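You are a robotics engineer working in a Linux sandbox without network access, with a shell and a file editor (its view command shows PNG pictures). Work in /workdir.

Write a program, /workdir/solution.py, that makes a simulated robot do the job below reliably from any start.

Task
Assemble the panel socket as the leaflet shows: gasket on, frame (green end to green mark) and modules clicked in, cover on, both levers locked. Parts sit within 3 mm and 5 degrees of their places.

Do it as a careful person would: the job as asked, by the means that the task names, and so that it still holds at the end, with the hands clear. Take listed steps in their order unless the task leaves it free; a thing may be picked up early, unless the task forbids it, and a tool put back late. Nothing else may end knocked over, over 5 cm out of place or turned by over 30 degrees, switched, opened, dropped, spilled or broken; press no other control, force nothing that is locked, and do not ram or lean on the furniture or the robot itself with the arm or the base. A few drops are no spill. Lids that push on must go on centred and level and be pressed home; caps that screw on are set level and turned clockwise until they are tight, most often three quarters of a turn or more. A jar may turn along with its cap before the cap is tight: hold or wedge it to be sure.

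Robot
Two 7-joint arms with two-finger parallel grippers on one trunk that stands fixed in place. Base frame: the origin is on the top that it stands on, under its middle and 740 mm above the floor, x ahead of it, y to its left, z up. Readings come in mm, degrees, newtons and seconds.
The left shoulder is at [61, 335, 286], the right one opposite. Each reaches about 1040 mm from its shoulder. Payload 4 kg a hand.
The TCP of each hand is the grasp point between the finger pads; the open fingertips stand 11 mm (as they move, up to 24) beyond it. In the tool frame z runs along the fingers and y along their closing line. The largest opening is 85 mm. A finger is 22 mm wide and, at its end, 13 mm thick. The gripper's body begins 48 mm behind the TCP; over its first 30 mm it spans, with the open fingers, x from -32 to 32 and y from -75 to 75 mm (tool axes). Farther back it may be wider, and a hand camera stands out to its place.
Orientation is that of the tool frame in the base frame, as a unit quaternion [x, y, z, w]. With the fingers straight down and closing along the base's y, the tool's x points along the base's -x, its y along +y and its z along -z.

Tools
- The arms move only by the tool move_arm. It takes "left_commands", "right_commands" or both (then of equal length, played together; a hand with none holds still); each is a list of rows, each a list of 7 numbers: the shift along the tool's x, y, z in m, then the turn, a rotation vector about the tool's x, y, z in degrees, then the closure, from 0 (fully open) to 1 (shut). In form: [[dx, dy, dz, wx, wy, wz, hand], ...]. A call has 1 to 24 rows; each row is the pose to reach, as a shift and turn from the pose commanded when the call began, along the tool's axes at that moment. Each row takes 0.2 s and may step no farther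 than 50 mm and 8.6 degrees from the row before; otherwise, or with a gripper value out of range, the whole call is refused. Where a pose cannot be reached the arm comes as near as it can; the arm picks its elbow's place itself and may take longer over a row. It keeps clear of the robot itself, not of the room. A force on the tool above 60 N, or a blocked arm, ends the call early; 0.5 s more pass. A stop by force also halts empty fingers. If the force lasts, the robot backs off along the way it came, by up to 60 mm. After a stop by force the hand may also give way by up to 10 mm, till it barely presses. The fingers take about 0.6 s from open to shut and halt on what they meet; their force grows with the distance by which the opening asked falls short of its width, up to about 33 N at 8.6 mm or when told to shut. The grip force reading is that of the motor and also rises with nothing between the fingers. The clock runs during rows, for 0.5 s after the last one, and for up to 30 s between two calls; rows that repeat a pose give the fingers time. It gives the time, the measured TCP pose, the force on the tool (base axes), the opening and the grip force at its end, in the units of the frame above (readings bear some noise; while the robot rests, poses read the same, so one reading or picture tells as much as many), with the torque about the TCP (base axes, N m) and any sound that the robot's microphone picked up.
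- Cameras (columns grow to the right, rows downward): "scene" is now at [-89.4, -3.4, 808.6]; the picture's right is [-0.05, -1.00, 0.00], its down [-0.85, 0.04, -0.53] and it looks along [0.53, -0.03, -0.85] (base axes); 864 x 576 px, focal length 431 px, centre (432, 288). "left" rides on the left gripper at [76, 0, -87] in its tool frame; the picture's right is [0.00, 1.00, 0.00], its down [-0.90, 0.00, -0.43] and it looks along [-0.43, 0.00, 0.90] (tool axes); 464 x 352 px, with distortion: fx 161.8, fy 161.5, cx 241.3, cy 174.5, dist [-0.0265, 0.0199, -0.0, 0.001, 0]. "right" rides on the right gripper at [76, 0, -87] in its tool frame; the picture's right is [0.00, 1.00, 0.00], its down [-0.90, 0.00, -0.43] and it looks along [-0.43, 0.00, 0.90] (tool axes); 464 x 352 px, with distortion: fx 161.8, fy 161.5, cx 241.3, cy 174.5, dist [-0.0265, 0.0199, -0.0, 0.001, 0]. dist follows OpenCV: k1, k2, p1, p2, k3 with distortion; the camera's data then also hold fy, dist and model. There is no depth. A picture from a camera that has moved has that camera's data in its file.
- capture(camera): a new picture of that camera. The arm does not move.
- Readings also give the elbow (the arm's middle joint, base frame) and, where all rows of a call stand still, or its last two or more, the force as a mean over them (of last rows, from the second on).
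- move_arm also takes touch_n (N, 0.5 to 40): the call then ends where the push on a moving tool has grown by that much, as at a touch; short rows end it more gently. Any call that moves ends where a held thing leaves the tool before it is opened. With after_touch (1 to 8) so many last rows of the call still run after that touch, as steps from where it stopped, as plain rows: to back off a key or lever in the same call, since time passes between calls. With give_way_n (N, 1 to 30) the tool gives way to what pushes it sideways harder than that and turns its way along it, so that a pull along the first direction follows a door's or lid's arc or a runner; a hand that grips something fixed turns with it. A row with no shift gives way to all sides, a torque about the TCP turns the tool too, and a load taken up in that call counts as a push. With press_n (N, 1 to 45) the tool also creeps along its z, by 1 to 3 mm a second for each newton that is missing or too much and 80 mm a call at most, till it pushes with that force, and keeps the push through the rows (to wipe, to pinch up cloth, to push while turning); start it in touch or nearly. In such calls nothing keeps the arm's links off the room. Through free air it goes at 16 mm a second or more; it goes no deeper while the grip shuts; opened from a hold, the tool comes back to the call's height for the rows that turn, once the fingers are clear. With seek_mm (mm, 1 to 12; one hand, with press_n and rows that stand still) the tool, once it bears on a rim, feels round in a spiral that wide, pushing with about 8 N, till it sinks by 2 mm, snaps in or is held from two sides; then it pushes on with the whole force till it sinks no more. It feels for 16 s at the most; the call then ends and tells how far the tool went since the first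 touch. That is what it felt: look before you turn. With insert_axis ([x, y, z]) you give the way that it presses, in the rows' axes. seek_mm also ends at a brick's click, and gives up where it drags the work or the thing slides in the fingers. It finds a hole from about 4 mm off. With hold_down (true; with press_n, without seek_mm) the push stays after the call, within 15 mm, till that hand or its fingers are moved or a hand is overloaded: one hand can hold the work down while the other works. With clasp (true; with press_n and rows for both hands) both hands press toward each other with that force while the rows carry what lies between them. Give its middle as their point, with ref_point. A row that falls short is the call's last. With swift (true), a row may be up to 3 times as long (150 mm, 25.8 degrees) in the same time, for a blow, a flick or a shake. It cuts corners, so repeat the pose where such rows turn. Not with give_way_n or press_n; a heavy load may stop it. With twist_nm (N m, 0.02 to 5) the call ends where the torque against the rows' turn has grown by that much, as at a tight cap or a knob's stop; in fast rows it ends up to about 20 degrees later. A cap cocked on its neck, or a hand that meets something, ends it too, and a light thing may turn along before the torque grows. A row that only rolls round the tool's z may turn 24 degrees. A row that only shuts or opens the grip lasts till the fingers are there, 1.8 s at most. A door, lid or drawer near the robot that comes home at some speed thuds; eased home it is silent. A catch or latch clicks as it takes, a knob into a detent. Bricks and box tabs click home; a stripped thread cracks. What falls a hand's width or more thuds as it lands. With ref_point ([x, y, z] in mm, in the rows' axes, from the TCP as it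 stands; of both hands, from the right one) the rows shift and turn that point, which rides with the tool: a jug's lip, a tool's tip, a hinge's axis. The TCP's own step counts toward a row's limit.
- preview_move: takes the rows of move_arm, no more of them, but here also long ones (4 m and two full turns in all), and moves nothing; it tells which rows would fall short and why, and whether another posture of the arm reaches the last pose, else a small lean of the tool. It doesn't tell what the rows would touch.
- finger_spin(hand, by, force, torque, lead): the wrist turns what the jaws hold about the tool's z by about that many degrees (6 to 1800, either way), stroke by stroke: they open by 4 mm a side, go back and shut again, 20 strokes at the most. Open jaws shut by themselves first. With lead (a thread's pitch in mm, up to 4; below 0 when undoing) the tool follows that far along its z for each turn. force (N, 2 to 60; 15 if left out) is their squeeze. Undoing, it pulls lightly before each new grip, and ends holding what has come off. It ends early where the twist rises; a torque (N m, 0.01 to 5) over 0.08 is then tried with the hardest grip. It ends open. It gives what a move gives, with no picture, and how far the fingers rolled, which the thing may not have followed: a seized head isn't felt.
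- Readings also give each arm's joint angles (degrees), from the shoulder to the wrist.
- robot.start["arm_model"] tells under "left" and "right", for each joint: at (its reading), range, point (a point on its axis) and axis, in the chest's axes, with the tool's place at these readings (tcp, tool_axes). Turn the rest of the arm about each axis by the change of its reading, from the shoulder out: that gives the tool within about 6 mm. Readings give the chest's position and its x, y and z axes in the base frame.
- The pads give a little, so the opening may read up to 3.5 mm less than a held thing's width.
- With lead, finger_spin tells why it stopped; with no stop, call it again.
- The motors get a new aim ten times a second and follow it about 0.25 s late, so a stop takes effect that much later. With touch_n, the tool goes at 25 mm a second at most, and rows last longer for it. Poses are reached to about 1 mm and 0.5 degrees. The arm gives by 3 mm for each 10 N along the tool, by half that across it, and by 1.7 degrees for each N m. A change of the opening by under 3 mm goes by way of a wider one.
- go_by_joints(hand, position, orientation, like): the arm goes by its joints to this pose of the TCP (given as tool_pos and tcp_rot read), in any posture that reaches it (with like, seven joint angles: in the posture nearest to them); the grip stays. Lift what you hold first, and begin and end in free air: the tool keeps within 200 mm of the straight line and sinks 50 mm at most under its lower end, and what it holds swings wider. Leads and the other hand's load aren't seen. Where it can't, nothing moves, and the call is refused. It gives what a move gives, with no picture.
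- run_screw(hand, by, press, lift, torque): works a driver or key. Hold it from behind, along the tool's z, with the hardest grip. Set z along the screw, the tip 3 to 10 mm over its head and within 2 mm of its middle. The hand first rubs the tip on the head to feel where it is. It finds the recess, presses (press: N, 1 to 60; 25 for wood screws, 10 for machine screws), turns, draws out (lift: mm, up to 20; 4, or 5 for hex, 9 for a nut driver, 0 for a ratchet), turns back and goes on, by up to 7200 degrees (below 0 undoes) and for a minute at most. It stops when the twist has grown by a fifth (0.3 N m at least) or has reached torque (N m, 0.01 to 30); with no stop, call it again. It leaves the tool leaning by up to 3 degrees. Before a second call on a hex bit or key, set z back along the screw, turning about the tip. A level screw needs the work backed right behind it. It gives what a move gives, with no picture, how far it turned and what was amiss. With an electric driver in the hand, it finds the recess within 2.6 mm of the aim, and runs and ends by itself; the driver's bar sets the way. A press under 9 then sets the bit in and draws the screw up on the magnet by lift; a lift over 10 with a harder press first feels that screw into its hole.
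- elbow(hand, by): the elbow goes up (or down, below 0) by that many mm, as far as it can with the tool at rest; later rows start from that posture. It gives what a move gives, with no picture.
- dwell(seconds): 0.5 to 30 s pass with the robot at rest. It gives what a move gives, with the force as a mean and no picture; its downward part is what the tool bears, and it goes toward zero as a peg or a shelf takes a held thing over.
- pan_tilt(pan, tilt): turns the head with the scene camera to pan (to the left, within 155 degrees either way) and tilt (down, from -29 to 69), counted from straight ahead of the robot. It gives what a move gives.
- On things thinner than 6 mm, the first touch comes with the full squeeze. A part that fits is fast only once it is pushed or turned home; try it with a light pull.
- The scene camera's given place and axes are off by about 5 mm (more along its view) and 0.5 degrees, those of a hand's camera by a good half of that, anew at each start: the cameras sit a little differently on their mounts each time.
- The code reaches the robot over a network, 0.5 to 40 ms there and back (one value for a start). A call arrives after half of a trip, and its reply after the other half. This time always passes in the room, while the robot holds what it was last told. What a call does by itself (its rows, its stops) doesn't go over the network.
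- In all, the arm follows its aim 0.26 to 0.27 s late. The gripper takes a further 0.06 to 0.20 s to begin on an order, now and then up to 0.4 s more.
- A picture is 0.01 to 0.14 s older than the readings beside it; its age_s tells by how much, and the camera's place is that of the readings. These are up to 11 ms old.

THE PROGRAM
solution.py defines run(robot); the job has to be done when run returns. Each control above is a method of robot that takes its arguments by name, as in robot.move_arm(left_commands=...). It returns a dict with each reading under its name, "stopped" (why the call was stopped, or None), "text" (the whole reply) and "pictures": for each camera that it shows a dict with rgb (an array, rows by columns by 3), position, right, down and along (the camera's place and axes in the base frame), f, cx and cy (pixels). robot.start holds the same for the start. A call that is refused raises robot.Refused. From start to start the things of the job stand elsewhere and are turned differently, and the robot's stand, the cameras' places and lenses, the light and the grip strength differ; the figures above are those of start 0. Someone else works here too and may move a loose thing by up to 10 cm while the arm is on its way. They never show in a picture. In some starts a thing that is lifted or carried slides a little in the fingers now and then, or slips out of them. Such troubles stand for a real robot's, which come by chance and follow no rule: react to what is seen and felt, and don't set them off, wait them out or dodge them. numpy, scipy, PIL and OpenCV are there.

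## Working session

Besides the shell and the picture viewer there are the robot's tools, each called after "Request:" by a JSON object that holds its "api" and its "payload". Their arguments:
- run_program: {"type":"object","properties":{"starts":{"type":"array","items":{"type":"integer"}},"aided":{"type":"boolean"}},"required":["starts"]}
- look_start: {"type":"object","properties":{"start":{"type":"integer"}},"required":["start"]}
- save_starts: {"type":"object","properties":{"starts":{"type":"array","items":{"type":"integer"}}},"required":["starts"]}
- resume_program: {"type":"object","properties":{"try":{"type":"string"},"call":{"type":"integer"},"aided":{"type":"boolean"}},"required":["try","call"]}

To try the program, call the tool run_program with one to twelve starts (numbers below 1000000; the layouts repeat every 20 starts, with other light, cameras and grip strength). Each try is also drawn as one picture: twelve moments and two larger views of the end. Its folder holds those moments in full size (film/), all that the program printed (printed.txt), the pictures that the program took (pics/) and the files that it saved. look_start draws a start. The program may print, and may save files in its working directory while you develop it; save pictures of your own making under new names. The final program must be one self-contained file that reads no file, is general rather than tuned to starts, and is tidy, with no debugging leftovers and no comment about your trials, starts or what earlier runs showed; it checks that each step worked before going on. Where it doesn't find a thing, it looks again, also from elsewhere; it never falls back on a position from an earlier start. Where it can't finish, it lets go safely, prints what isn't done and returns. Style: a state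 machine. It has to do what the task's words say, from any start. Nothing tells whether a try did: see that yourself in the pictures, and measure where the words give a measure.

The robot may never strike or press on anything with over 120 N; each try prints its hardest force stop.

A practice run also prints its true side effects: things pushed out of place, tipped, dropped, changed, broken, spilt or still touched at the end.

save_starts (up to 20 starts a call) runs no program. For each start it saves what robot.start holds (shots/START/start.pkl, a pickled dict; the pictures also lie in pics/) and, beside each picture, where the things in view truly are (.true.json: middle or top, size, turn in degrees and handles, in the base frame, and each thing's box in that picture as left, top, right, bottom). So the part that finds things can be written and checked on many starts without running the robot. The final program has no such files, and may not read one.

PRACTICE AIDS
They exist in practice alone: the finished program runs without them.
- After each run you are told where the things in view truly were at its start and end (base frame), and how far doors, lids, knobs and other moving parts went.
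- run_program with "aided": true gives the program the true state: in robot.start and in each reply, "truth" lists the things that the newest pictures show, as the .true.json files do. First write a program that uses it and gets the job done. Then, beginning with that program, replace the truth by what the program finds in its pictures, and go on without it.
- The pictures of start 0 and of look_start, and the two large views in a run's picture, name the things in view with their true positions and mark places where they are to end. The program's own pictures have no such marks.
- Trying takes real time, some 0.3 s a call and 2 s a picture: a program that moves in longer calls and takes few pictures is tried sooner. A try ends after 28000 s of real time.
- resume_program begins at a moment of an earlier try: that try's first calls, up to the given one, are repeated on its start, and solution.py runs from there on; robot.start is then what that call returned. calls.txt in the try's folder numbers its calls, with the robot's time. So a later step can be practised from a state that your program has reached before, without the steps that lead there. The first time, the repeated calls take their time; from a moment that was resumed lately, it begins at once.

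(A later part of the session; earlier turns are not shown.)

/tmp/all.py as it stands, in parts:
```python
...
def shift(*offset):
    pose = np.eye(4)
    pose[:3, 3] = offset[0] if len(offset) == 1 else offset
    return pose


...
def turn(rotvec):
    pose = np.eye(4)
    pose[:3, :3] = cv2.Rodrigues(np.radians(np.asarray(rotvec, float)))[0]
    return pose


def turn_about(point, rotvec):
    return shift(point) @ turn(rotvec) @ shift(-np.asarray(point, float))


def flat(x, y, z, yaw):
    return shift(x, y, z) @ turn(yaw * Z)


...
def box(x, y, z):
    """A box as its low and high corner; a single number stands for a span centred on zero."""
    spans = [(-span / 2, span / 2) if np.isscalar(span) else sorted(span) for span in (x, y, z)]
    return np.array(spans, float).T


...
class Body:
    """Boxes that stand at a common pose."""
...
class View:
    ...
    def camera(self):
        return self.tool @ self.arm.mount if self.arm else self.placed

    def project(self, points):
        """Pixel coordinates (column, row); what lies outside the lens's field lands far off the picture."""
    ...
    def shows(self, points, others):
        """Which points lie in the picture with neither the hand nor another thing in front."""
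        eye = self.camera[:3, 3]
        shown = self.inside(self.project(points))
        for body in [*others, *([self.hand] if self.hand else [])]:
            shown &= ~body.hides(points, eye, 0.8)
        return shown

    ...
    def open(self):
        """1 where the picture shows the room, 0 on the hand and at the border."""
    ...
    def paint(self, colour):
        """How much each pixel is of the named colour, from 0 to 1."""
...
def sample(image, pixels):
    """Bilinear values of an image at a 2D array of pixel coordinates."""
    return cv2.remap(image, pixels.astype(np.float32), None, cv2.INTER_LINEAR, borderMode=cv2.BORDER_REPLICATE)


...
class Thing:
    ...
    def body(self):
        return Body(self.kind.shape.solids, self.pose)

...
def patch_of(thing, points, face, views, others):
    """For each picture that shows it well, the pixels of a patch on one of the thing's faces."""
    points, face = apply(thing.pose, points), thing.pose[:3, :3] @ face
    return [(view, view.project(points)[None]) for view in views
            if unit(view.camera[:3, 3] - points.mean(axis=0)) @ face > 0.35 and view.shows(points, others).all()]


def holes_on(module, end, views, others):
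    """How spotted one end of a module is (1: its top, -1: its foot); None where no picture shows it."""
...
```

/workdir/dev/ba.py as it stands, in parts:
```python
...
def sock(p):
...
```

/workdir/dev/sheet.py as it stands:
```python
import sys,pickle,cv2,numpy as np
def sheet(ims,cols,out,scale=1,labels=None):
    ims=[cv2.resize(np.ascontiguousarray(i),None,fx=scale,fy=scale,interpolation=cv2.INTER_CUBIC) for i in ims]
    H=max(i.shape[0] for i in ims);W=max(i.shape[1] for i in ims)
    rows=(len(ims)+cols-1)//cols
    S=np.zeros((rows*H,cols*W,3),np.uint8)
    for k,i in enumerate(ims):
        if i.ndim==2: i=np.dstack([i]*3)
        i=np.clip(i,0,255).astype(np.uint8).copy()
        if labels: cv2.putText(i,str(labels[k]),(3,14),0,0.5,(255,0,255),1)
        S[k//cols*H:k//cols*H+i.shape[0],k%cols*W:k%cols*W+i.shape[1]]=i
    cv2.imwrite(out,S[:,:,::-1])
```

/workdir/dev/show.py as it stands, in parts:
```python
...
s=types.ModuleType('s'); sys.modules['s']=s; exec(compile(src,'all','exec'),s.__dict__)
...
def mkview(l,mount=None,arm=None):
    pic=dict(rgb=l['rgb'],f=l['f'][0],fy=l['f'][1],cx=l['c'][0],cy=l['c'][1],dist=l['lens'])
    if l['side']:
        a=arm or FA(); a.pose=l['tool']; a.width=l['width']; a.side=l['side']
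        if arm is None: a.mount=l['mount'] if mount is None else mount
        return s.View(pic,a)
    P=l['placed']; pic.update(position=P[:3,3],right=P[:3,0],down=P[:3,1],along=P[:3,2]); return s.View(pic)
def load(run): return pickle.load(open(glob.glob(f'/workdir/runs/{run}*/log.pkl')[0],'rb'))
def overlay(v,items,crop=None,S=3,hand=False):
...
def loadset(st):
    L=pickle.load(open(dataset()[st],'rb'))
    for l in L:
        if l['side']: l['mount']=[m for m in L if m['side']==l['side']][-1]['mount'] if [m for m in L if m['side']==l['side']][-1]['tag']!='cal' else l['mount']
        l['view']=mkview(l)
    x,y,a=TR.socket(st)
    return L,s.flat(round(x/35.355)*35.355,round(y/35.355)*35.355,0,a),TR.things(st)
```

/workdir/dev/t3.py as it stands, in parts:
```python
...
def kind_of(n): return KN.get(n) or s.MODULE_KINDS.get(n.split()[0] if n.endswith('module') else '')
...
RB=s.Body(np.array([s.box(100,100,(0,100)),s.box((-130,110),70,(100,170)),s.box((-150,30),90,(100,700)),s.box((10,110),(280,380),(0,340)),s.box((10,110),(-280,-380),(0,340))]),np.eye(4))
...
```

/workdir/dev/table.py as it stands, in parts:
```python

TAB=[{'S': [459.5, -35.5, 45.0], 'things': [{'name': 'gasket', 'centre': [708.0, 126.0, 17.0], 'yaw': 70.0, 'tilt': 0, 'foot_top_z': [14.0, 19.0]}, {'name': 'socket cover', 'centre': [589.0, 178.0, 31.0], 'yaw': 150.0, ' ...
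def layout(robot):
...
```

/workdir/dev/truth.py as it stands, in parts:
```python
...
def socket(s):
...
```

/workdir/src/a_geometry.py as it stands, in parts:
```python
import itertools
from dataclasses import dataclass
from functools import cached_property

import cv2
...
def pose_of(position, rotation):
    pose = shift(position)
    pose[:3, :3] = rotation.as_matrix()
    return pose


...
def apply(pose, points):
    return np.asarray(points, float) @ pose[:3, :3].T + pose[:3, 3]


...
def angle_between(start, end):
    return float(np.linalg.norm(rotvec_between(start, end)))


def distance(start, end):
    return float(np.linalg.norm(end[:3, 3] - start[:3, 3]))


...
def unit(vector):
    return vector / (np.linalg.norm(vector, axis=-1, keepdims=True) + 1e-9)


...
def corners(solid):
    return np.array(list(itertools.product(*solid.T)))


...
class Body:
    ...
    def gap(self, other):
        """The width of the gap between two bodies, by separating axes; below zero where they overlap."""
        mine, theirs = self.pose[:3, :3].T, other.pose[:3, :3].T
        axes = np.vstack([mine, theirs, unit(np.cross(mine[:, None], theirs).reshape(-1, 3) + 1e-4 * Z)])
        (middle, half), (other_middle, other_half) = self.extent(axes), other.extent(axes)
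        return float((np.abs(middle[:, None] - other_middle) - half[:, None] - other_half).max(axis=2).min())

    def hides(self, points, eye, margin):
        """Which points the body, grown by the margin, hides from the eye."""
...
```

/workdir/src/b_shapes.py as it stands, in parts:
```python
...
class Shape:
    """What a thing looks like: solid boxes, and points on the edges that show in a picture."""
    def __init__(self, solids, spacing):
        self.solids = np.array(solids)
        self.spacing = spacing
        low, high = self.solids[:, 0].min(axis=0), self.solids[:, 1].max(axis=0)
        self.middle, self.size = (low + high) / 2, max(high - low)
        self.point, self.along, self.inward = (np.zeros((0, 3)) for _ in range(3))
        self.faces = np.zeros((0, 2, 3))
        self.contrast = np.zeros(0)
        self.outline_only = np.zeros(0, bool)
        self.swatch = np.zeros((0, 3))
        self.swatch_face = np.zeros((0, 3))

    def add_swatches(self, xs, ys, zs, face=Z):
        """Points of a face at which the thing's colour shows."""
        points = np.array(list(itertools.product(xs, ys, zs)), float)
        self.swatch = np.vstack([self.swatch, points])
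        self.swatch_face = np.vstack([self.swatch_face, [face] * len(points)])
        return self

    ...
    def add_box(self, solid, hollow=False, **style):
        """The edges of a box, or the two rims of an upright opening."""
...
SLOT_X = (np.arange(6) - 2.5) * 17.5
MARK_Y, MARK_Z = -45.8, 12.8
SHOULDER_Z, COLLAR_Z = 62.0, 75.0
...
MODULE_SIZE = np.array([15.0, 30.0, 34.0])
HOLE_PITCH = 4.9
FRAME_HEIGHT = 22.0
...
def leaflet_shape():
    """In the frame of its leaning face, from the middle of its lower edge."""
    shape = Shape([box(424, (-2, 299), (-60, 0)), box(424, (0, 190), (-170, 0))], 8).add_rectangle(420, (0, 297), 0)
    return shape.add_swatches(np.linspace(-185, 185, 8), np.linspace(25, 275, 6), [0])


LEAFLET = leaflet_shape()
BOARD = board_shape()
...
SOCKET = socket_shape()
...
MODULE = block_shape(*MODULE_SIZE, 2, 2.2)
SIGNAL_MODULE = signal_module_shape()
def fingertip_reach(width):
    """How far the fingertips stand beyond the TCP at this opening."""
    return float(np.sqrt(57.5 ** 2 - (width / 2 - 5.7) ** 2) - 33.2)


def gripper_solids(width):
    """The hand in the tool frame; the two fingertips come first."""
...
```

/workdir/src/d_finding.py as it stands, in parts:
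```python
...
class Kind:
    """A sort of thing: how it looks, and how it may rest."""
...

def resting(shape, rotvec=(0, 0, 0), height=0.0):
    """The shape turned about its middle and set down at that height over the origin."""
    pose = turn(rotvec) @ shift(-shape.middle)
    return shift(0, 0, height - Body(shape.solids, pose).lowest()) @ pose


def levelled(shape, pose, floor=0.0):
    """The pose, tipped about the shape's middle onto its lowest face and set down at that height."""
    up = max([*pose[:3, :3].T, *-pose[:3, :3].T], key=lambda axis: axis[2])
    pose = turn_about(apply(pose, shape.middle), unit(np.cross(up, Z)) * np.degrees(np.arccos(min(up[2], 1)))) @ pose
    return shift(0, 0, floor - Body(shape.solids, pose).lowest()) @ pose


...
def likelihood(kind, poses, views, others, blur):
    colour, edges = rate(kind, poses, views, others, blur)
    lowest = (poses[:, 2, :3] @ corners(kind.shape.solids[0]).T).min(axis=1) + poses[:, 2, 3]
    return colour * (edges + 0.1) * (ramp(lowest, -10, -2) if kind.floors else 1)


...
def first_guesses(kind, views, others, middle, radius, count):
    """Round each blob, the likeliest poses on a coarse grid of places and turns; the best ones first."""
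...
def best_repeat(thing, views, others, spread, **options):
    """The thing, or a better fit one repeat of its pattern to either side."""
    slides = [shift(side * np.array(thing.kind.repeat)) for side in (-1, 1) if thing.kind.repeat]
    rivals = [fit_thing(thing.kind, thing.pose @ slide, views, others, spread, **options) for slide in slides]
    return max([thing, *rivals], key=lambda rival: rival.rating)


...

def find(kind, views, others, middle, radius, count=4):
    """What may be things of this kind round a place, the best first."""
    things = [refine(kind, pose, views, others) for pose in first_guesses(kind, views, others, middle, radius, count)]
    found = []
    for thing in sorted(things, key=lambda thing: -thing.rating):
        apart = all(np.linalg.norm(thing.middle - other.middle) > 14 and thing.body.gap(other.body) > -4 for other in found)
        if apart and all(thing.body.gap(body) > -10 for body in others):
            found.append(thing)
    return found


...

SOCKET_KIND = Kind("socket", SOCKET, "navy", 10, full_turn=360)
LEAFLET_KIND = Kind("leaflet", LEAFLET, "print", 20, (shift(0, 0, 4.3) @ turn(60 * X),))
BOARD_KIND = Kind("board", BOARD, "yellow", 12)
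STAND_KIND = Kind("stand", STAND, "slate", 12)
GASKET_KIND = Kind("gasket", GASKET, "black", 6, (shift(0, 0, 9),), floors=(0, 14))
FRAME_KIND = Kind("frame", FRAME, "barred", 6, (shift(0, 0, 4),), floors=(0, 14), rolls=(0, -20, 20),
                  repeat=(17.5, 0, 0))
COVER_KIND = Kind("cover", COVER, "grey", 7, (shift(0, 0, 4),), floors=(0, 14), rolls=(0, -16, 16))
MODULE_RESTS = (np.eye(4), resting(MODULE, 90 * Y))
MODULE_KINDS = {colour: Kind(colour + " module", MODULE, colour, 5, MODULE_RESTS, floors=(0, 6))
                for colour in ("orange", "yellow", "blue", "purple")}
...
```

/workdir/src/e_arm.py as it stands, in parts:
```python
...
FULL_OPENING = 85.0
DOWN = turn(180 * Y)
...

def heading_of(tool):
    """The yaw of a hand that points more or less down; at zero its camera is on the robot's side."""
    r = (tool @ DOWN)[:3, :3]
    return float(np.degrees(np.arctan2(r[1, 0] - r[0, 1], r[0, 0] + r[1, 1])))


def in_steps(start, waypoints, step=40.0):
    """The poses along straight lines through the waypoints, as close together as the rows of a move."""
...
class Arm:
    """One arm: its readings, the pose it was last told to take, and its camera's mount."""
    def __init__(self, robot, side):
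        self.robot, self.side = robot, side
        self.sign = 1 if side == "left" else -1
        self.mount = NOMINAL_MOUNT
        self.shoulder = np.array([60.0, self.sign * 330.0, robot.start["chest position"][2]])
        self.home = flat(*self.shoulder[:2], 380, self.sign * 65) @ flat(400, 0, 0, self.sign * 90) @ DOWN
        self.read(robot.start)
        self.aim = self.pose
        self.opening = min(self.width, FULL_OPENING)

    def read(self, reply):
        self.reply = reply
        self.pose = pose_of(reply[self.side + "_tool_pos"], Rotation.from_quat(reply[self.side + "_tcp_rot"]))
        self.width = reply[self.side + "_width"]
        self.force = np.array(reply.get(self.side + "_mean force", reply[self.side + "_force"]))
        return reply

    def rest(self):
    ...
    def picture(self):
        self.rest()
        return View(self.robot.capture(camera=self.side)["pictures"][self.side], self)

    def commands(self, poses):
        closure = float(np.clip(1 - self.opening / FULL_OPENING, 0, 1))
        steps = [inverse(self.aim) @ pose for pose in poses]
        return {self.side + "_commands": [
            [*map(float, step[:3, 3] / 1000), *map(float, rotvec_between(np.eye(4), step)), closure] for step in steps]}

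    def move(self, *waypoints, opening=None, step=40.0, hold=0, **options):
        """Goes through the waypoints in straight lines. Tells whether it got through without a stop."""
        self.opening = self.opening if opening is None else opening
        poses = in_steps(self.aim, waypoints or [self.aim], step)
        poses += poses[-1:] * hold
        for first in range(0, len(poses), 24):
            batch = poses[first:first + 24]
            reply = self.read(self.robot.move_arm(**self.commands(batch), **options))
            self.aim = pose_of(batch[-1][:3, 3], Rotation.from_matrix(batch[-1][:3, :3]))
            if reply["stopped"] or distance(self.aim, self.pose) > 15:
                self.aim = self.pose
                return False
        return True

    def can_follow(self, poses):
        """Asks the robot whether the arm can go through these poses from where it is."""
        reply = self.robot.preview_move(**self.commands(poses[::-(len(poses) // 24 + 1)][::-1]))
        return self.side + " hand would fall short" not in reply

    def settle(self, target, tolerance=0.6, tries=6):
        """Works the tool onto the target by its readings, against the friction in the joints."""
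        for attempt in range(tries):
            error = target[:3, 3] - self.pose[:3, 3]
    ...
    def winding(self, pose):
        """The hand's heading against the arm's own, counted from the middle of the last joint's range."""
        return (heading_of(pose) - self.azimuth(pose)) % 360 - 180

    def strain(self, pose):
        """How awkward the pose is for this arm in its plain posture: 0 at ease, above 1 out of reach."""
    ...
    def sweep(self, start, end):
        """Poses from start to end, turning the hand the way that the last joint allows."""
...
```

View /workdir/dev/v.png

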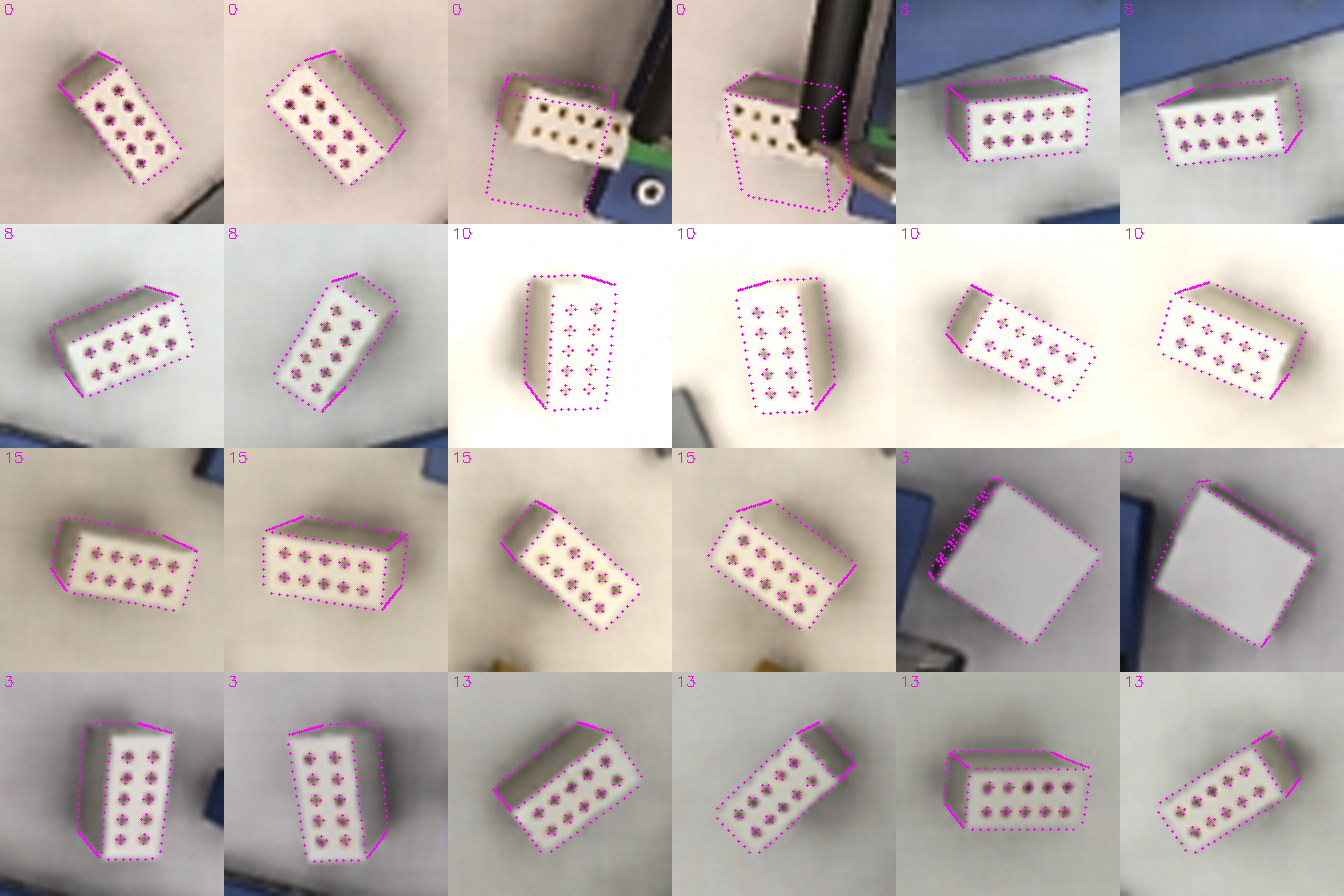

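```bash
cd /workdir; cat > dev/t10.py <<'E'
import sys,time; sys.path.insert(0,'dev')
from t3 import *
for st in list(map(int,sys.argv[1].split(','))):
    L,S,T=loadset(st)
    V=[l['view'] for l in L if l['tag']=='cal']; sock=s.Thing(s.SOCKET_KIND,S); out=[]
    for x in s.SLOT_X:
        pts=[(x+a,s.MARK_Y+b,s.MARK_Z) for a in(-3,0,3) for b in(-3,0,3)]
        P=s.patch_of(sock,pts,s.Z,V,[sock.body.__class__(s.SOCKET.solids[1:],S)])
        sh={c:np.mean([s.sample(v.paint(c),p).mean() for v,p in P]) for c in s.MODULE_KINDS}
        o=sorted(sh,key=lambda c:-sh[c]); out.append(f'{o[0][:3]}{sh[o[0]]:.2f}/{sh[o[1]]:.2f}')
    print(st,len(P),*out)
    N=[l for l in L if l['tag'] in('near','survey')]; top=[];side=[]
    for t in T:
        k=kind_of(t['name'])
        if not k or not k.is_module or t['tilt']: continue
        pose=s.flat(*t['centre'][:2],t['foot_top_z'][0],t['yaw'])
        V=[l['view'] for l in N if np.linalg.norm(l['view'].camera[:3,3]-t['centre'])<260]
        O=[RB,s.Body(s.SOCKET.solids,S)]+[s.Body(kind_of(u['name']).shape.solids,s.flat(*u['centre'],u['yaw'])@s.shift(-kind_of(u['name']).shape.middle)) for u in T if u is not t and kind_of(u['name'])]
        top.append(s.holes_on(s.Thing(k,pose),1,[l['view'] for l in N if l['tag']=='near' and l['about']['centre']==t['centre']],O))
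        q=pose@s.turn_about(s.MODULE.middle,90*s.X)
        for e in(1,-1):
            h=s.holes_on(s.Thing(k,q@s.shift(0,0,-2*e)),e,V,O)
            if h: side.append(f'{k.colour[0]}{h:.2f}')
    print('    top',np.round([t or -1 for t in top],2).tolist(),'side',*side)
E
export OMP_NUM_THREADS=1; python3 dev/t10.py 0,3,10,2,4,5 >/tmp/a.txt & python3 dev/t10.py 7,8,13,14,15,16; wait; cat /tmp/a.txt
cat > /tmp/v.py <<'E'
import sys; sys.path.insert(0,'/workdir/dev')
from show import *
L=load('013_start1'); S=s.flat(530.33,34.89,0,45.3)
bar=s.box((77,89),60,(43,55)); sh=s.Shape([bar],3).add_box(bar)
ims=[];lab=[]
for i,l in enumerate(L):
    if l['tag'] not in('l0','l3'): continue
    v=mkview(l); E=S@s.turn((180 if i<4 else 0)*s.Z)
    ims.append(overlay(v,[(sh,E@s.turn_about([40,0,52],-a*s.Y)) for a in ((0,) if l['tag']=='l0' else (45,))],(120,0,360,240),2)); lab.append(l['tag'])
sheet(ims,4,'/workdir/dev/v.png',.8,lab)
E
python3 /tmp/v.py
```

```text
7 6 ora1.00/0.00 whi0.69/0.00 blu0.88/0.00 whi0.80/0.00 pur1.00/0.00 yel1.00/0.00
    top [0.3, 0.2, 0.33, 0.22, 0.35, 0.16] side w0.03 w0.01 p0.04 y0.03
8 6 ora1.00/0.00 whi0.98/0.00 blu0.99/0.00 whi0.96/0.00 pur1.00/0.00 yel1.00/0.00
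    top [0.25, 0.14, 0.25, 0.14, 0.27, 0.1] side w0.03 b0.05 w0.05 w0.02 p0.03 y0.03 y0.03
13 6 ora1.00/0.00 whi0.94/0.00 blu0.94/0.00 whi0.88/0.00 pur0.99/0.00 yel0.98/0.00
    top [0.24, 0.15, 0.27, 0.14, 0.34, 0.09] side o0.03 p0.04 y0.03
14 6 ora1.00/0.00 whi0.98/0.00 blu1.00/0.00 whi0.99/0.00 pur1.00/0.00 yel1.00/0.00
    top [0.24, 0.13, 0.25, 0.13, 0.31, 0.1] side o0.06 w0.02 b0.04 w0.02 w0.03 y0.04
15 6 ora1.00/0.00 whi0.80/0.00 blu0.87/0.00 whi0.79/0.00 pur1.00/0.00 yel1.00/0.00
    top [0.23, 0.12, 0.12, 0.29, 0.09] side o0.03 w0.03 w0.04 w0.03 p0.03 y0.02
16 6 ora1.00/0.00 whi0.92/0.00 blu0.99/0.00 whi0.84/0.00 pur1.00/0.00 yel1.00/0.00
    top [0.22, 0.12, 0.24, 0.11, 0.29, 0.1] side w0.02 w0.03 p0.03 y0.03
0 4 ora1.00/0.00 whi0.74/0.00 blu0.97/0.00 whi0.93/0.00 pur1.00/0.00 yel1.00/0.00
    top [0.28, 0.19, 0.3, -1.0, 0.31, 0.15] side b0.04 w0.02
3 6 ora1.00/0.00 whi0.79/0.00 blu0.96/0.00 whi0.80/0.00 pur1.00/0.00 yel1.00/0.00
    top [0.25, 0.28, 0.14, 0.32, 0.12] side b0.02 p0.10 p0.04 y0.06
10 4 ora1.00/0.00 whi0.90/0.00 blu1.00/0.00 whi1.00/0.00 pur0.96/0.00 yel0.96/0.00
    top [0.28, 0.08, 0.31, 0.1, 0.14] side o0.03 w0.02 b0.03
2 6 ora0.97/0.00 whi0.90/0.00 blu0.93/0.00 whi0.90/0.00 pur1.00/0.00 yel1.00/0.00
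    top [0.3, 0.22, 0.32, 0.19, 0.3, 0.14] side o0.03 o0.02 w0.03 w0.02 b0.03 w0.04 p0.04
4 4 ora1.00/0.00 whi0.95/0.00 blu0.99/0.00 whi0.87/0.00 pur1.00/0.00 yel1.00/0.00
    top [0.2, 0.08, 0.19, 0.08, 0.24, 0.06] side p0.03 p0.07
5 6 ora1.00/0.00 whi0.89/0.00 blu0.99/0.00 whi0.88/0.00 pur1.00/0.00 yel1.00/0.00
    top [0.24, 0.13, 0.25, 0.13, 0.31, 0.1] side o0.02 w0.04 b0.03 y0.03
```

View /workdir/dev/v.png

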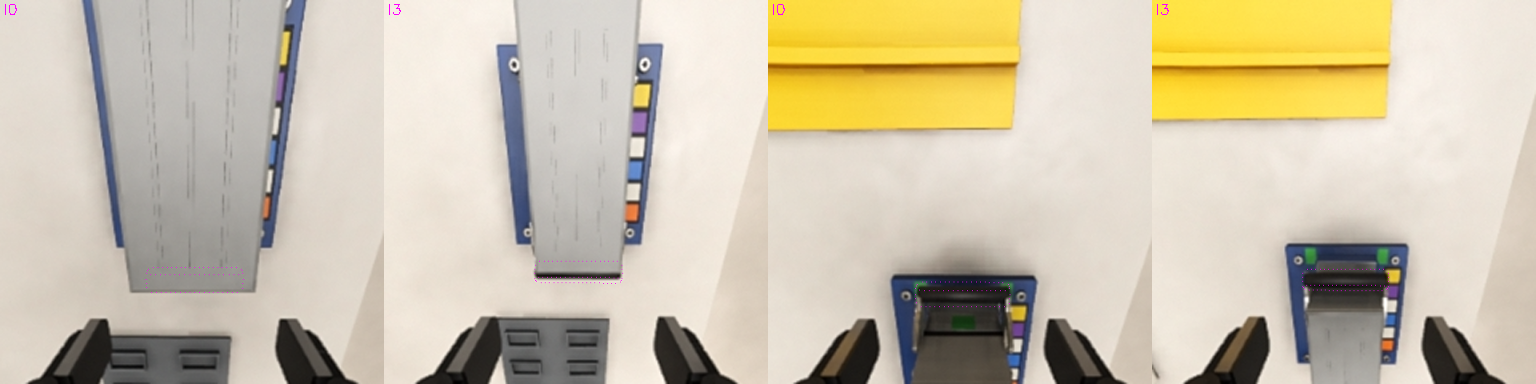

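```bash
cd /workdir; cat > src/0_header.py <<'E'
"""Assembles the panel socket: gasket, frame, six modules, cover, both levers.

The hand cameras find each thing by fitting its known shape to the pictures. For each part a grasp is
planned that is clear of its neighbours both where it lies and where it goes; a part that has no such
grasp is first set down on a free spot. The class Assembly at the end is the state machine.
"""
E
python3 - <<'E'
p='src/a_geometry.py'; t=open(p).read()
t=t.replace("from dataclasses import dataclass\n","from dataclasses import dataclass\nfrom enum import Enum, auto\n")
open(p,'w').write(t)
p='src/b_shapes.py'; t=open(p).read()
t=t.replace('''        self.middle, self.size = (low + high) / 2, max(high - low)''','''        self.middle, self.span, self.size = (low + high) / 2, high - low, max(high - low)''')
t=t.replace('''LEAFLET = leaflet_shape()''','''def lever_shape():
    """The lever's bar, in the socket's frame while the lever is open."""
    bar = box((77.5, 87.5), 56, (44, 54))
    return Shape([bar], 2).add_box(bar, outline_only=True).add_swatches([82.5], np.linspace(-22, 22, 7), [52])


ROBOT = Body(np.array([box(100, 100, (0, 100)), box((-130, 110), 70, (100, 170)), box((-150, 30), 90, (100, 700)),
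                       box((10, 110), (280, 380), (0, 340)), box((10, 110), (-280, -380), (0, 340))]), np.eye(4))
LEVER = lever_shape()
LEAFLET = leaflet_shape()''')
open(p,'w').write(t)

p='src/d_finding.py'; t=open(p).read()
a=t.index('def find(kind'); b=t.index('SOCKET_KIND =')
t=t[:a]+'''def find(kind, views, others, middle, radius, count=4, guesses=()):
    """What may be things of this kind round a place, the best first."""
    guesses = [*guesses, *first_guesses(kind, views, others, middle, radius, count)]
    found = []
    for thing in sorted((refine(kind, pose, views, others) for pose in guesses), key=lambda thing: -thing.rating):
        apart = all(np.linalg.norm(thing.middle - other.middle) > 14 and thing.body.gap(other.body) > -4
                    for other in found)
        if apart and all(thing.body.gap(body) > -10 for body in others):
            found.append(thing)
    return found


def find_leaflet(views, socket):
    """The leaflet stands somewhere round the socket and faces it."""
    poses = np.array([socket.pose @ turn(yaw * Z) @ shift(x, y, 0) @ LEAFLET_KIND.rests[0] for yaw in range(0, 360, 6)
                      for x in range(-160, 161, 20) for y in range(140, 341, 20)])
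    scores = np.concatenate([likelihood(LEAFLET_KIND, batch, views, [], 2.5) for batch in np.array_split(poses, 10)])
    return best_of(refine(LEAFLET_KIND, pose, views, []) for pose in poses[np.argsort(-scores)[:4]])


def patch_of(thing, points, face, views, others):
    """For each picture that shows it well, the pixels of a patch on one of the thing's faces."""
    points, face = apply(thing.pose, points), thing.pose[:3, :3] @ face
    return [(view, view.project(points)[None]) for view in views
            if unit(view.camera[:3, 3] - points.mean(axis=0)) @ face > 0.4 and view.shows(points, others).all()]


def holes_on(module, views, others):
    """How spotted the face is that the module's pose takes for its top; None where no picture shows it."""
    points = [(x, y, MODULE_SIZE[2]) for x in np.linspace(-4.5, 4.5, 7) for y in np.linspace(-11.5, 11.5, 17)]
    spots = []
    for view, pixels in patch_of(module, points, Z, views, others):
        colours = sample(view.rgb, pixels)[0]
        plane = np.column_stack([np.array(points)[:, :2], np.ones(len(points))])
        rest = colours - plane @ np.linalg.lstsq(plane, colours, rcond=None)[0]
        spots.append(rest.std(axis=0).max() / colours.mean(axis=0).max())
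    return max(spots, default=None)


def green_at(pose, views, others):
    """How green the +x end of a frame at this pose is."""
    points = apply(pose, [(x, y, z) for x in (52, 56) for y in (-3, 0, 3) for z in (14, 18, 22)])
    shares = []
    for view in views:
        pixels = view.project(points)[view.shows(points, others)]
        shares += list(sample(view.paint("green"), pixels[None])[0]) if len(pixels) else []
    return float(np.mean(shares)) if shares else 0.0


def marked_kind(socket, slot_x, views):
    """The kind of module whose colour the plate shows beside a slot; None where no picture shows it."""
    points = [(slot_x + x, MARK_Y + y, MARK_Z) for x in (-3, 0, 3) for y in (-3, 0, 3)]
    patches = patch_of(socket, points, Z, views, [Body(SOCKET.solids[1:], socket.pose)])
    return max(MODULE_KINDS, key=lambda kind: sum(
        sample(view.paint(kind.colour), pixels).mean() for view, pixels in patches)) if patches else None


'''+t[b:]
t=t.replace('''    return max([thing, *rivals], key=lambda rival: rival.rating)''','''    return best_of([thing, *rivals])''')
t=t.replace('''def resting(shape''','''def best_of(things):
    return max(things, key=lambda thing: thing.rating)


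def resting(shape''')
a=t.index('MODULE_KINDS = {')
t=t[:a]+'''MODULE_KINDS = [Kind(colour + " module", MODULE, colour, 5, MODULE_RESTS, floors=(0, 6))
                for colour in ("orange", "yellow", "blue", "purple")]
MODULE_KINDS += [Kind("white module", SIGNAL_MODULE, "white", 5, MODULE_RESTS, floors=(0, 6), repeat=(0, HOLE_PITCH, 0))]
'''
t=t.replace('BOARD_KIND =','LEVER_KIND = Kind("lever", LEVER, "black", 3)\nBOARD_KIND =')
open(p,'w').write(t)

p='src/e_arm.py'; t=open(p).read()
t=t.replace('''            self.aim = pose_of(batch[-1][:3, 3], Rotation.from_matrix(batch[-1][:3, :3]))
            if reply["stopped"] or distance(self.aim, self.pose) > 15:
                self.aim = self.pose
                return False
        return True
''','''            self.aim = pose_of(batch[-1][:3, 3], Rotation.from_matrix(batch[-1][:3, :3]))
            if reply["stopped"] or distance(self.aim, self.pose) > 15:
                self.aim = self.pose
                return False
        return True

    def travel(self, poses, opening):
        """A move through free air, where the readings tell truly what pose the arm has been told to take."""
        if not self.move(*poses, opening=opening, hold=1):
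            raise Trouble(f"the {self.side} arm was stopped on its way")
        if distance(self.aim, self.pose) > 2.5 or angle_between(self.aim, self.pose) > 1.2:
            self.aim = self.pose
            self.move(poses[-1], hold=1)
''')
t=t.replace('''def heading_of''','''class Trouble(Exception):
    """A step didn't work."""


def heading_of''',1)
t=t.replace('''        self.force = np.array(reply.get(self.side + "_mean force", reply[self.side + "_force"]))
''','''        self.force = np.array(reply.get(self.side + "_mean force", reply[self.side + "_force"]))
        self.heard_snap |= "snap" in str(reply.get("heard"))
''').replace('''        self.read(robot.start)
''','''        self.heard_snap = False
        self.read(robot.start)
''').replace("        self.reply = reply\n","")
open(p,'w').write(t)
E
cat > src/f_cell.py <<'E'


# ======================================================================== the work cell

TALLEST_THING, TALLEST_PART = 275.0, 60.0


class Cell:
    """What is known of the table, and the arms' ways over it. One arm works while the other waits at its home."""

    def __init__(self, robot):
        self.arms = [Arm(robot, side) for side in ("left", "right")]
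        self.arm = self.arms[0]
        self.things = []
        self.held = None  # a Thing whose pose is in the tool frame
        self.floor = TALLEST_THING  # below this height there may be things that aren't known yet

    def bodies(self, *without):
        return [ROBOT] + [thing.body for thing in self.things if thing not in without]

    def room(self, tool, width, bodies):
        """The narrowest gap round the hand at this pose, and round what it holds."""
        moving = [Body(gripper_solids(width), tool)]
        moving += [Body(self.held.kind.shape.solids, tool @ self.held.pose)] if self.held else []
        return min(min([mover.lowest() - self.floor] + [mover.gap(body) for body in bodies]) for mover in moving)

    def route(self, target, opening):
        """The lowest clear way of the working arm to the target: up, across and down. None where there is none."""
        arm, bodies = self.arm, self.bodies()
        widths = [arm.width] if self.held else [arm.width, opening]
        for height in (70, 110, 150, 200, 250, 300):
            up, over = (shift(0, 0, max(0, height - self.floor - self.room(pose, min(widths), []))) @ pose
                        for pose in (arm.aim, target))
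            across = arm.sweep(up, over)
            upright = in_steps(arm.aim, across[:1])[:-1] + in_steps(across[-1], [target])
            if (all(self.room(pose, max(widths), bodies) > 10 for pose in across)
                    and all(self.room(pose, max(widths), bodies) > 0 for pose in upright)):
                return in_steps(arm.aim, [*across, target])
        return None

    def use(self, arm):
        if arm is not self.arm:
            self.park()
            self.arm = arm

    def park(self):
        if distance(self.arm.aim, self.arm.home) > 20 and not self.go(self.arm.home, FULL_OPENING):
            raise Trouble(f"the {self.arm.side} arm has no way to its home")

    def go(self, target, opening, then=()):
        """Takes the working arm to the target, if it can get there and on through the poses that follow."""
        path = self.route(target, opening)
        if not path or not self.arm.can_follow(path, then):
            return False
        self.arm.travel(path, opening)
        return True

    def effort(self, arm, pose):
        """What it costs to bring an arm to a pose."""
        turning = abs(arm.winding(pose) - arm.winding(arm.aim)) / 250
        return arm.strain(pose) ** 2 + turning + (0.7 if arm is not self.arm else 0)

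    def reach(self, options, opening):
        """Goes to the cheapest of the options (cost, arm, pose) that can be reached, and gives its pose or None."""
        options = sorted(((cost + self.effort(arm, pose), arm, pose) for cost, arm, pose in options
                          if arm.strain(pose) < 1), key=lambda option: option[0])
        clear = (option for option in options if self.room(option[2], opening, self.bodies()) > 8)
        for _, arm, pose in itertools.islice(clear, 10):
            self.use(arm)
            if self.go(pose, opening):
                return pose
        return None

    def look(self, target, height, sideways=(0,), headings=range(0, 360, 30), arms=None, fault=lambda eye: 0):
        """A list with a picture of a point, or an empty one. fault gives a cost for each place of the camera."""
        options = []
        for arm in arms or self.arms:
            level_axis = np.cross(Z, unit((target - arm.shoulder) * [1, 1, 0]))
            for lean, heading, side in itertools.product(range(-36, 37, 12), headings, sideways):
                pose = (shift(target) @ turn(lean * level_axis) @ turn(heading * Z)
                        @ shift(76 - 0.17 * height, side, height - 86) @ DOWN)
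                if arm.strain(pose) < 1:
                    options.append((abs(lean) / 20 + fault((pose @ arm.mount)[:3, 3]), arm, pose))
        return [] if self.reach(options, FULL_OPENING) is None else [self.arm.picture()]

    def look_round(self, thing, height=170):
        """Two pictures of a thing, from places apart where the least of it is hidden."""
        points = apply(thing.pose, corners(thing.kind.shape.solids[0]))
        others = [body for body in self.bodies(thing) if body.gap(thing.body) < 120]
        views = []

        def fault(eye):
            hidden = sum(body.hides(points, eye, -1.5).mean() for body in others)
            alike = sum(max(0, 1 - np.linalg.norm(eye - view.camera[:3, 3]) / (height / 2)) for view in views)
            return 3 * hidden + 4 * alike

        for _ in range(2):
            views += self.look(thing.middle, height, (-height / 4, height / 4), fault=fault)
        return views

    def look_at_face(self, thing, face):
        """A picture of a thing, obliquely from the side to which one of its faces is turned."""
        points = thing.middle + 20 * face + np.array([-4 * Z, 4 * Z])
        others = self.bodies(thing)

        def fault(eye):
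            hidden = sum(body.hides(points, eye, 1).mean() for body in others)
            return 4 * hidden + 12 * max(0, 0.62 - unit(eye - thing.middle) @ face)

        return self.look(thing.middle, 170, (-130, 130), fault=fault)
E
cat > src/g_planning.py <<'E'


# ======================================================================== planning grasps

LEANS = (0, -15, 15, -30, 30, -45, 45)
PAD = np.array([(x, 0, -z) for x in np.arange(-10, 11, 2) for z in np.arange(0.5, 30)], float)
PAD_CELL_AREA = 2.0
RELEASE_MARGIN = 8.0
HOVER = 26.0


@dataclass(eq=False)
class Step:
    """A part's place. The heights are those of its underside over that place."""
    kind: Kind
    seat: np.ndarray
    clear: float  # where it is clear of all that is fitted before it
    entry: float  # where it meets the rim that guides it
    release: float  # where it is let go
    depth: float  # how far the fingers reach down its sides
    top: float = 0.0  # where it is pressed home, if it is

    def seats(self):
        return [self.seat] if self.kind is FRAME_KIND else [self.seat, self.seat @ turn(180 * Z)]


def steps_for(socket, module_kinds):
    """The leaflet's steps, up to the levers."""
    modules = [Step(kind, socket @ shift(x, 0, 67), 42, 19, 12.5, 11, top=34) for kind, x in zip(module_kinds, SLOT_X)]
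    return [Step(GASKET_KIND, socket @ shift(0, 0, SHOULDER_Z), 30, 13, 2.5, 7),
            Step(FRAME_KIND, socket @ shift(0, 0, 64), 28, 11, 0, 8, top=FRAME_HEIGHT),
            *modules,
            Step(COVER_KIND, socket @ shift(0, 0, 67), 46, 8, 0, 22, top=41)]


@dataclass
class Grasp:
    tool: np.ndarray  # in the part's frame
    width: float
    depth: float
    cost: float


@dataclass
class Pick:
    """How a grasp takes a part from where it lies."""
    opening: float
    slide: np.ndarray  # the shift that frees the part before it is lifted
    cost: float


@dataclass
class Plan:
    arm: Arm
    grasp: Grasp
    pick: Pick
    goal: np.ndarray  # the part's pose when it is let go
    cost: float

    def way_in(self, part):
        """The tool's poses over the part and at it."""
        tool = part.pose @ self.grasp.tool
        return [tool @ shift(0, 0, -self.grasp.depth - HOVER), tool]


def grasps_on(part, depths):
    """All grasps from above on two opposite sides of a part, with enough of the pads on it."""
    shape = part.kind.shape
    level = np.argmax(abs(part.pose[2, :3]))
    down, height = -np.sign(part.pose[2, level]) * np.eye(3)[level], shape.span[level]
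    for closing in [*np.eye(3), *-np.eye(3)]:
        along = np.cross(closing, down)
        width, length = abs(closing) @ shape.span, abs(along) @ shape.span
        if width > 60 or length == 0:
            continue
        top = shift(shape.middle - down * height / 2)
        top[:3, :3] = np.column_stack([along, closing, down])
        lowest = part.body.lowest() + height - 1.5
        for depth, lean in itertools.product({min(depth, lowest) for depth in depths}, LEANS):
            tips = shift(0, 0, depth - 11 * abs(np.sin(np.radians(lean)))) @ turn(lean * Y)
            pad = apply(tips, PAD)
            pad = pad[(pad[:, 2] > 0) & (pad[:, 2] < height)]
            for offset in min(24, 0.27 * length) * np.linspace(-1, 1, 5):
                sideways = offset - pad[:, 0].mean()
                area = PAD_CELL_AREA * np.sum(abs(pad[:, 0] + sideways) < length / 2)
                cost = abs(lean) / 30 + 2.5 * abs(offset) / length + max(0, 2 - area / 80)
                if area > 70:
                    tool = top @ shift(sideways * X) @ tips @ shift(0, 0, -fingertip_reach(width))
                    yield Grasp(tool, width, depth, cost)


def tightness(gap):
    """The cost of passing this close to something."""
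    return max(0, 4 - gap) / 3 + max(0, 1 - gap) * 2


def pick_with(grasp, part, bodies):
    """The opening and the way out for a grasp, or None where the neighbours leave no room for it."""
    tool = part.pose @ grasp.tool
    if Body(gripper_solids(grasp.width), tool).lowest() < 0.5:
        return None

    def room_round(width, pose):
        hand = Body(gripper_solids(width), pose)
        return min(hand.gap(body) for body in bodies)

    def way_in(margin):
        backs = np.linspace(0, grasp.depth + HOVER, 4)
        return min(room_round(grasp.width + 2 * margin, tool @ shift(0, 0, -back)) for back in backs)

    def way_out(slide):
        for share in (0.5, 1) if slide.any() else ():
            moved = Body(part.body.solids, shift(share * slide + 2 * Z) @ part.pose)
            if any(moved.gap(body) < min(0, part.body.gap(body)) for body in bodies):
                return -np.inf
        lifts = [shift(slide + height * Z) for height in (6, 14, 24, 36, 50)]
        return min(min(room_round(grasp.width, lift @ tool),
                       *(Body(part.body.solids, lift @ part.pose).gap(body) + 1 for body in bodies)) for lift in lifts)

    if room_round(grasp.width, tool) < 0:
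        return None
    cost, margin = min((tightness(way_in(margin)) + (8 - margin) / 6, margin) for margin in (8, 5.5, 3.5))
    slides = [np.zeros(3)] + [apply(turn(yaw * Z), reach * X) for reach in (8, 16, 26) for yaw in range(0, 360, 45)]
    best = (np.inf, None)
    for slide in slides if cost < 4.5 else ():
        if np.linalg.norm(slide) / 16 < best[0]:
            best = min(best, (np.linalg.norm(slide) / 16 + tightness(way_out(slide)), slide), key=lambda way: way[0])
    return Pick(grasp.width + 2 * margin, best[1], cost + best[0]) if best[0] < 6 else None


def plans_for(part, cell, depths, goals_of):
    """The best ways to bring a part to one of the goals (cost, pose) that goals_of gives for a grasp."""
    bodies = cell.bodies(part)
    neighbours = [ROBOT] + [body for body in bodies if body.gap(part.body) < 260]
    options = [(grasp.cost + cell.effort(arm, part.pose @ grasp.tool), grasp, arm)
               for grasp in grasps_on(part, depths) for arm in cell.arms if arm.strain(part.pose @ grasp.tool) < 1]
    plans = []
    for cost, grasp, arm in sorted(options, key=lambda option: option[0]):
        if sum(plan.cost < cost + 0.3 for plan in plans) >= 6:
            break
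        goals = sorted(((extra + arm.strain(goal @ grasp.tool) ** 2, goal) for extra, goal in goals_of(grasp)
                        if arm.strain(shift(0, 0, 40) @ goal @ grasp.tool) < 1), key=lambda goal: goal[0])
        widths = (grasp.width, grasp.width + RELEASE_MARGIN)
        clear = (goal for goal in goals[:12] if all(cell.room(goal[1] @ grasp.tool, width, bodies) > 0.5 for width in widths))
        extra, goal = next(clear, (0, None))
        pick = goal is not None and pick_with(grasp, part, neighbours)
        if pick:
            plans.append(Plan(arm, grasp, pick, goal, cost + extra + pick.cost))
    return sorted(plans, key=lambda plan: plan.cost)


def fitting_plans(part, step, cell):
    """The ways to bring an upright part straight to its place."""
    goals = [(0, shift(0, 0, step.release) @ seat) for seat in step.seats()]
    return plans_for(part, cell, (step.depth, step.depth + 4), lambda grasp: goals) if part.pose[2, 2] > 0.7 else []


def free_spots(part, cell, socket):
    """Spots of bare table on the leaflet's side of the socket, as (cost, place)."""
    bodies, reach = cell.bodies(part), part.kind.shape.size
    spots = []
    for x, y in itertools.product(range(-300, 301, 25), range(0, 226, 25)):
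        place = socket.pose @ shift(x, y, 0)
        room = min(Body(np.array([box(reach, reach, (0, 120))]), place).gap(body) for body in bodies)
        ease = min(arm.strain(shift(0, 0, 50) @ place @ turn(yaw * Z) @ DOWN) for arm in cell.arms for yaw in (0, 120, 240))
        spots.append((max(0, 60 - room) / 15 + np.hypot(x, y) / 400 + 2 * ease ** 2, place[:3, 3]))
    best = []
    for cost, place in sorted(spots, key=lambda spot: spot[0]):
        if all(np.linalg.norm(place - other) > 70 for _, other in best):
            best.append((cost, place))
    return best[:3]


def standings(part, tool, spots):
    """Poses (cost, pose) at which a part, held by a tool with this pose in its frame, can be set down.

    It may be turned a quarter turn about the closing line, the more upright the better.
    """
    shape, goals = part.kind.shape, []
    closing = np.round(tool[:3, 1])
    for quarter in (0, -90, 90) if part.kind.is_module else (0,):
        pose = levelled(shape, part.pose @ turn(quarter * closing))
        pose = shift(-apply(pose, shape.middle) * [1, 1, 0]) @ pose
        if (pose @ tool)[2, 2] < -0.6:
            goals += [(cost + 4 * (1 - pose[2, 2]), flat(*place, yaw) @ pose)
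                      for cost, place in spots for yaw in range(0, 360, 45)]
    return goals


def moving_plans(part, cell, socket):
    """The ways to bring a part to a free spot."""
    spots = free_spots(part, cell, socket)
    depths = (7,) if part.kind is GASKET_KIND else (10, 15, 22)
    return plans_for(part, cell, depths, lambda grasp: standings(part, grasp.tool, spots))
E
python3 - <<'E'
p='/workdir/src/e_arm.py'; t=open(p).read()
t=t.replace('''    def can_follow(self, poses):
        """Asks the robot whether the arm can go through these poses from where it is."""
        reply = self.robot.preview_move(**self.commands(poses[::-(len(poses) // 24 + 1)][::-1]))
''','''    def can_follow(self, path, then=()):
        """Asks the robot whether the arm can go along the path from where it is, and on through a few more poses."""
        poses = path[::-(len(path) // (24 - len(then)) + 1)][::-1] + list(then)
        reply = self.robot.preview_move(**self.commands(poses))
''')
open(p,'w').write(t)
E
grep -n "preview" runs/016_start2/calls.txt | head -2; python3 - <<'E'
import pickle
d=pickle.load(open('/workdir/shots/0/start.pkl','rb')); print(d.keys())
E
```

```text
8:8 12.5 s preview_move
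12:12 18.7 s preview_move
dict_keys(['stopped', 'text', 't', 'left_tool_pos', 'left_tcp_rot', 'left_force', 'left_wrist_torque', 'left_width', 'left_finger_force', 'left_joint angles', 'left_elbow', 'right_tool_pos', 'right_tcp_rot', 'right_force', 'right_wrist_torque', 'right_width', 'right_finger_force', 'right_joint angles', 'right_elbow', 'chest position', 'chest axes', 'head pan, tilt', 'pictures', 'arm_model'])
```

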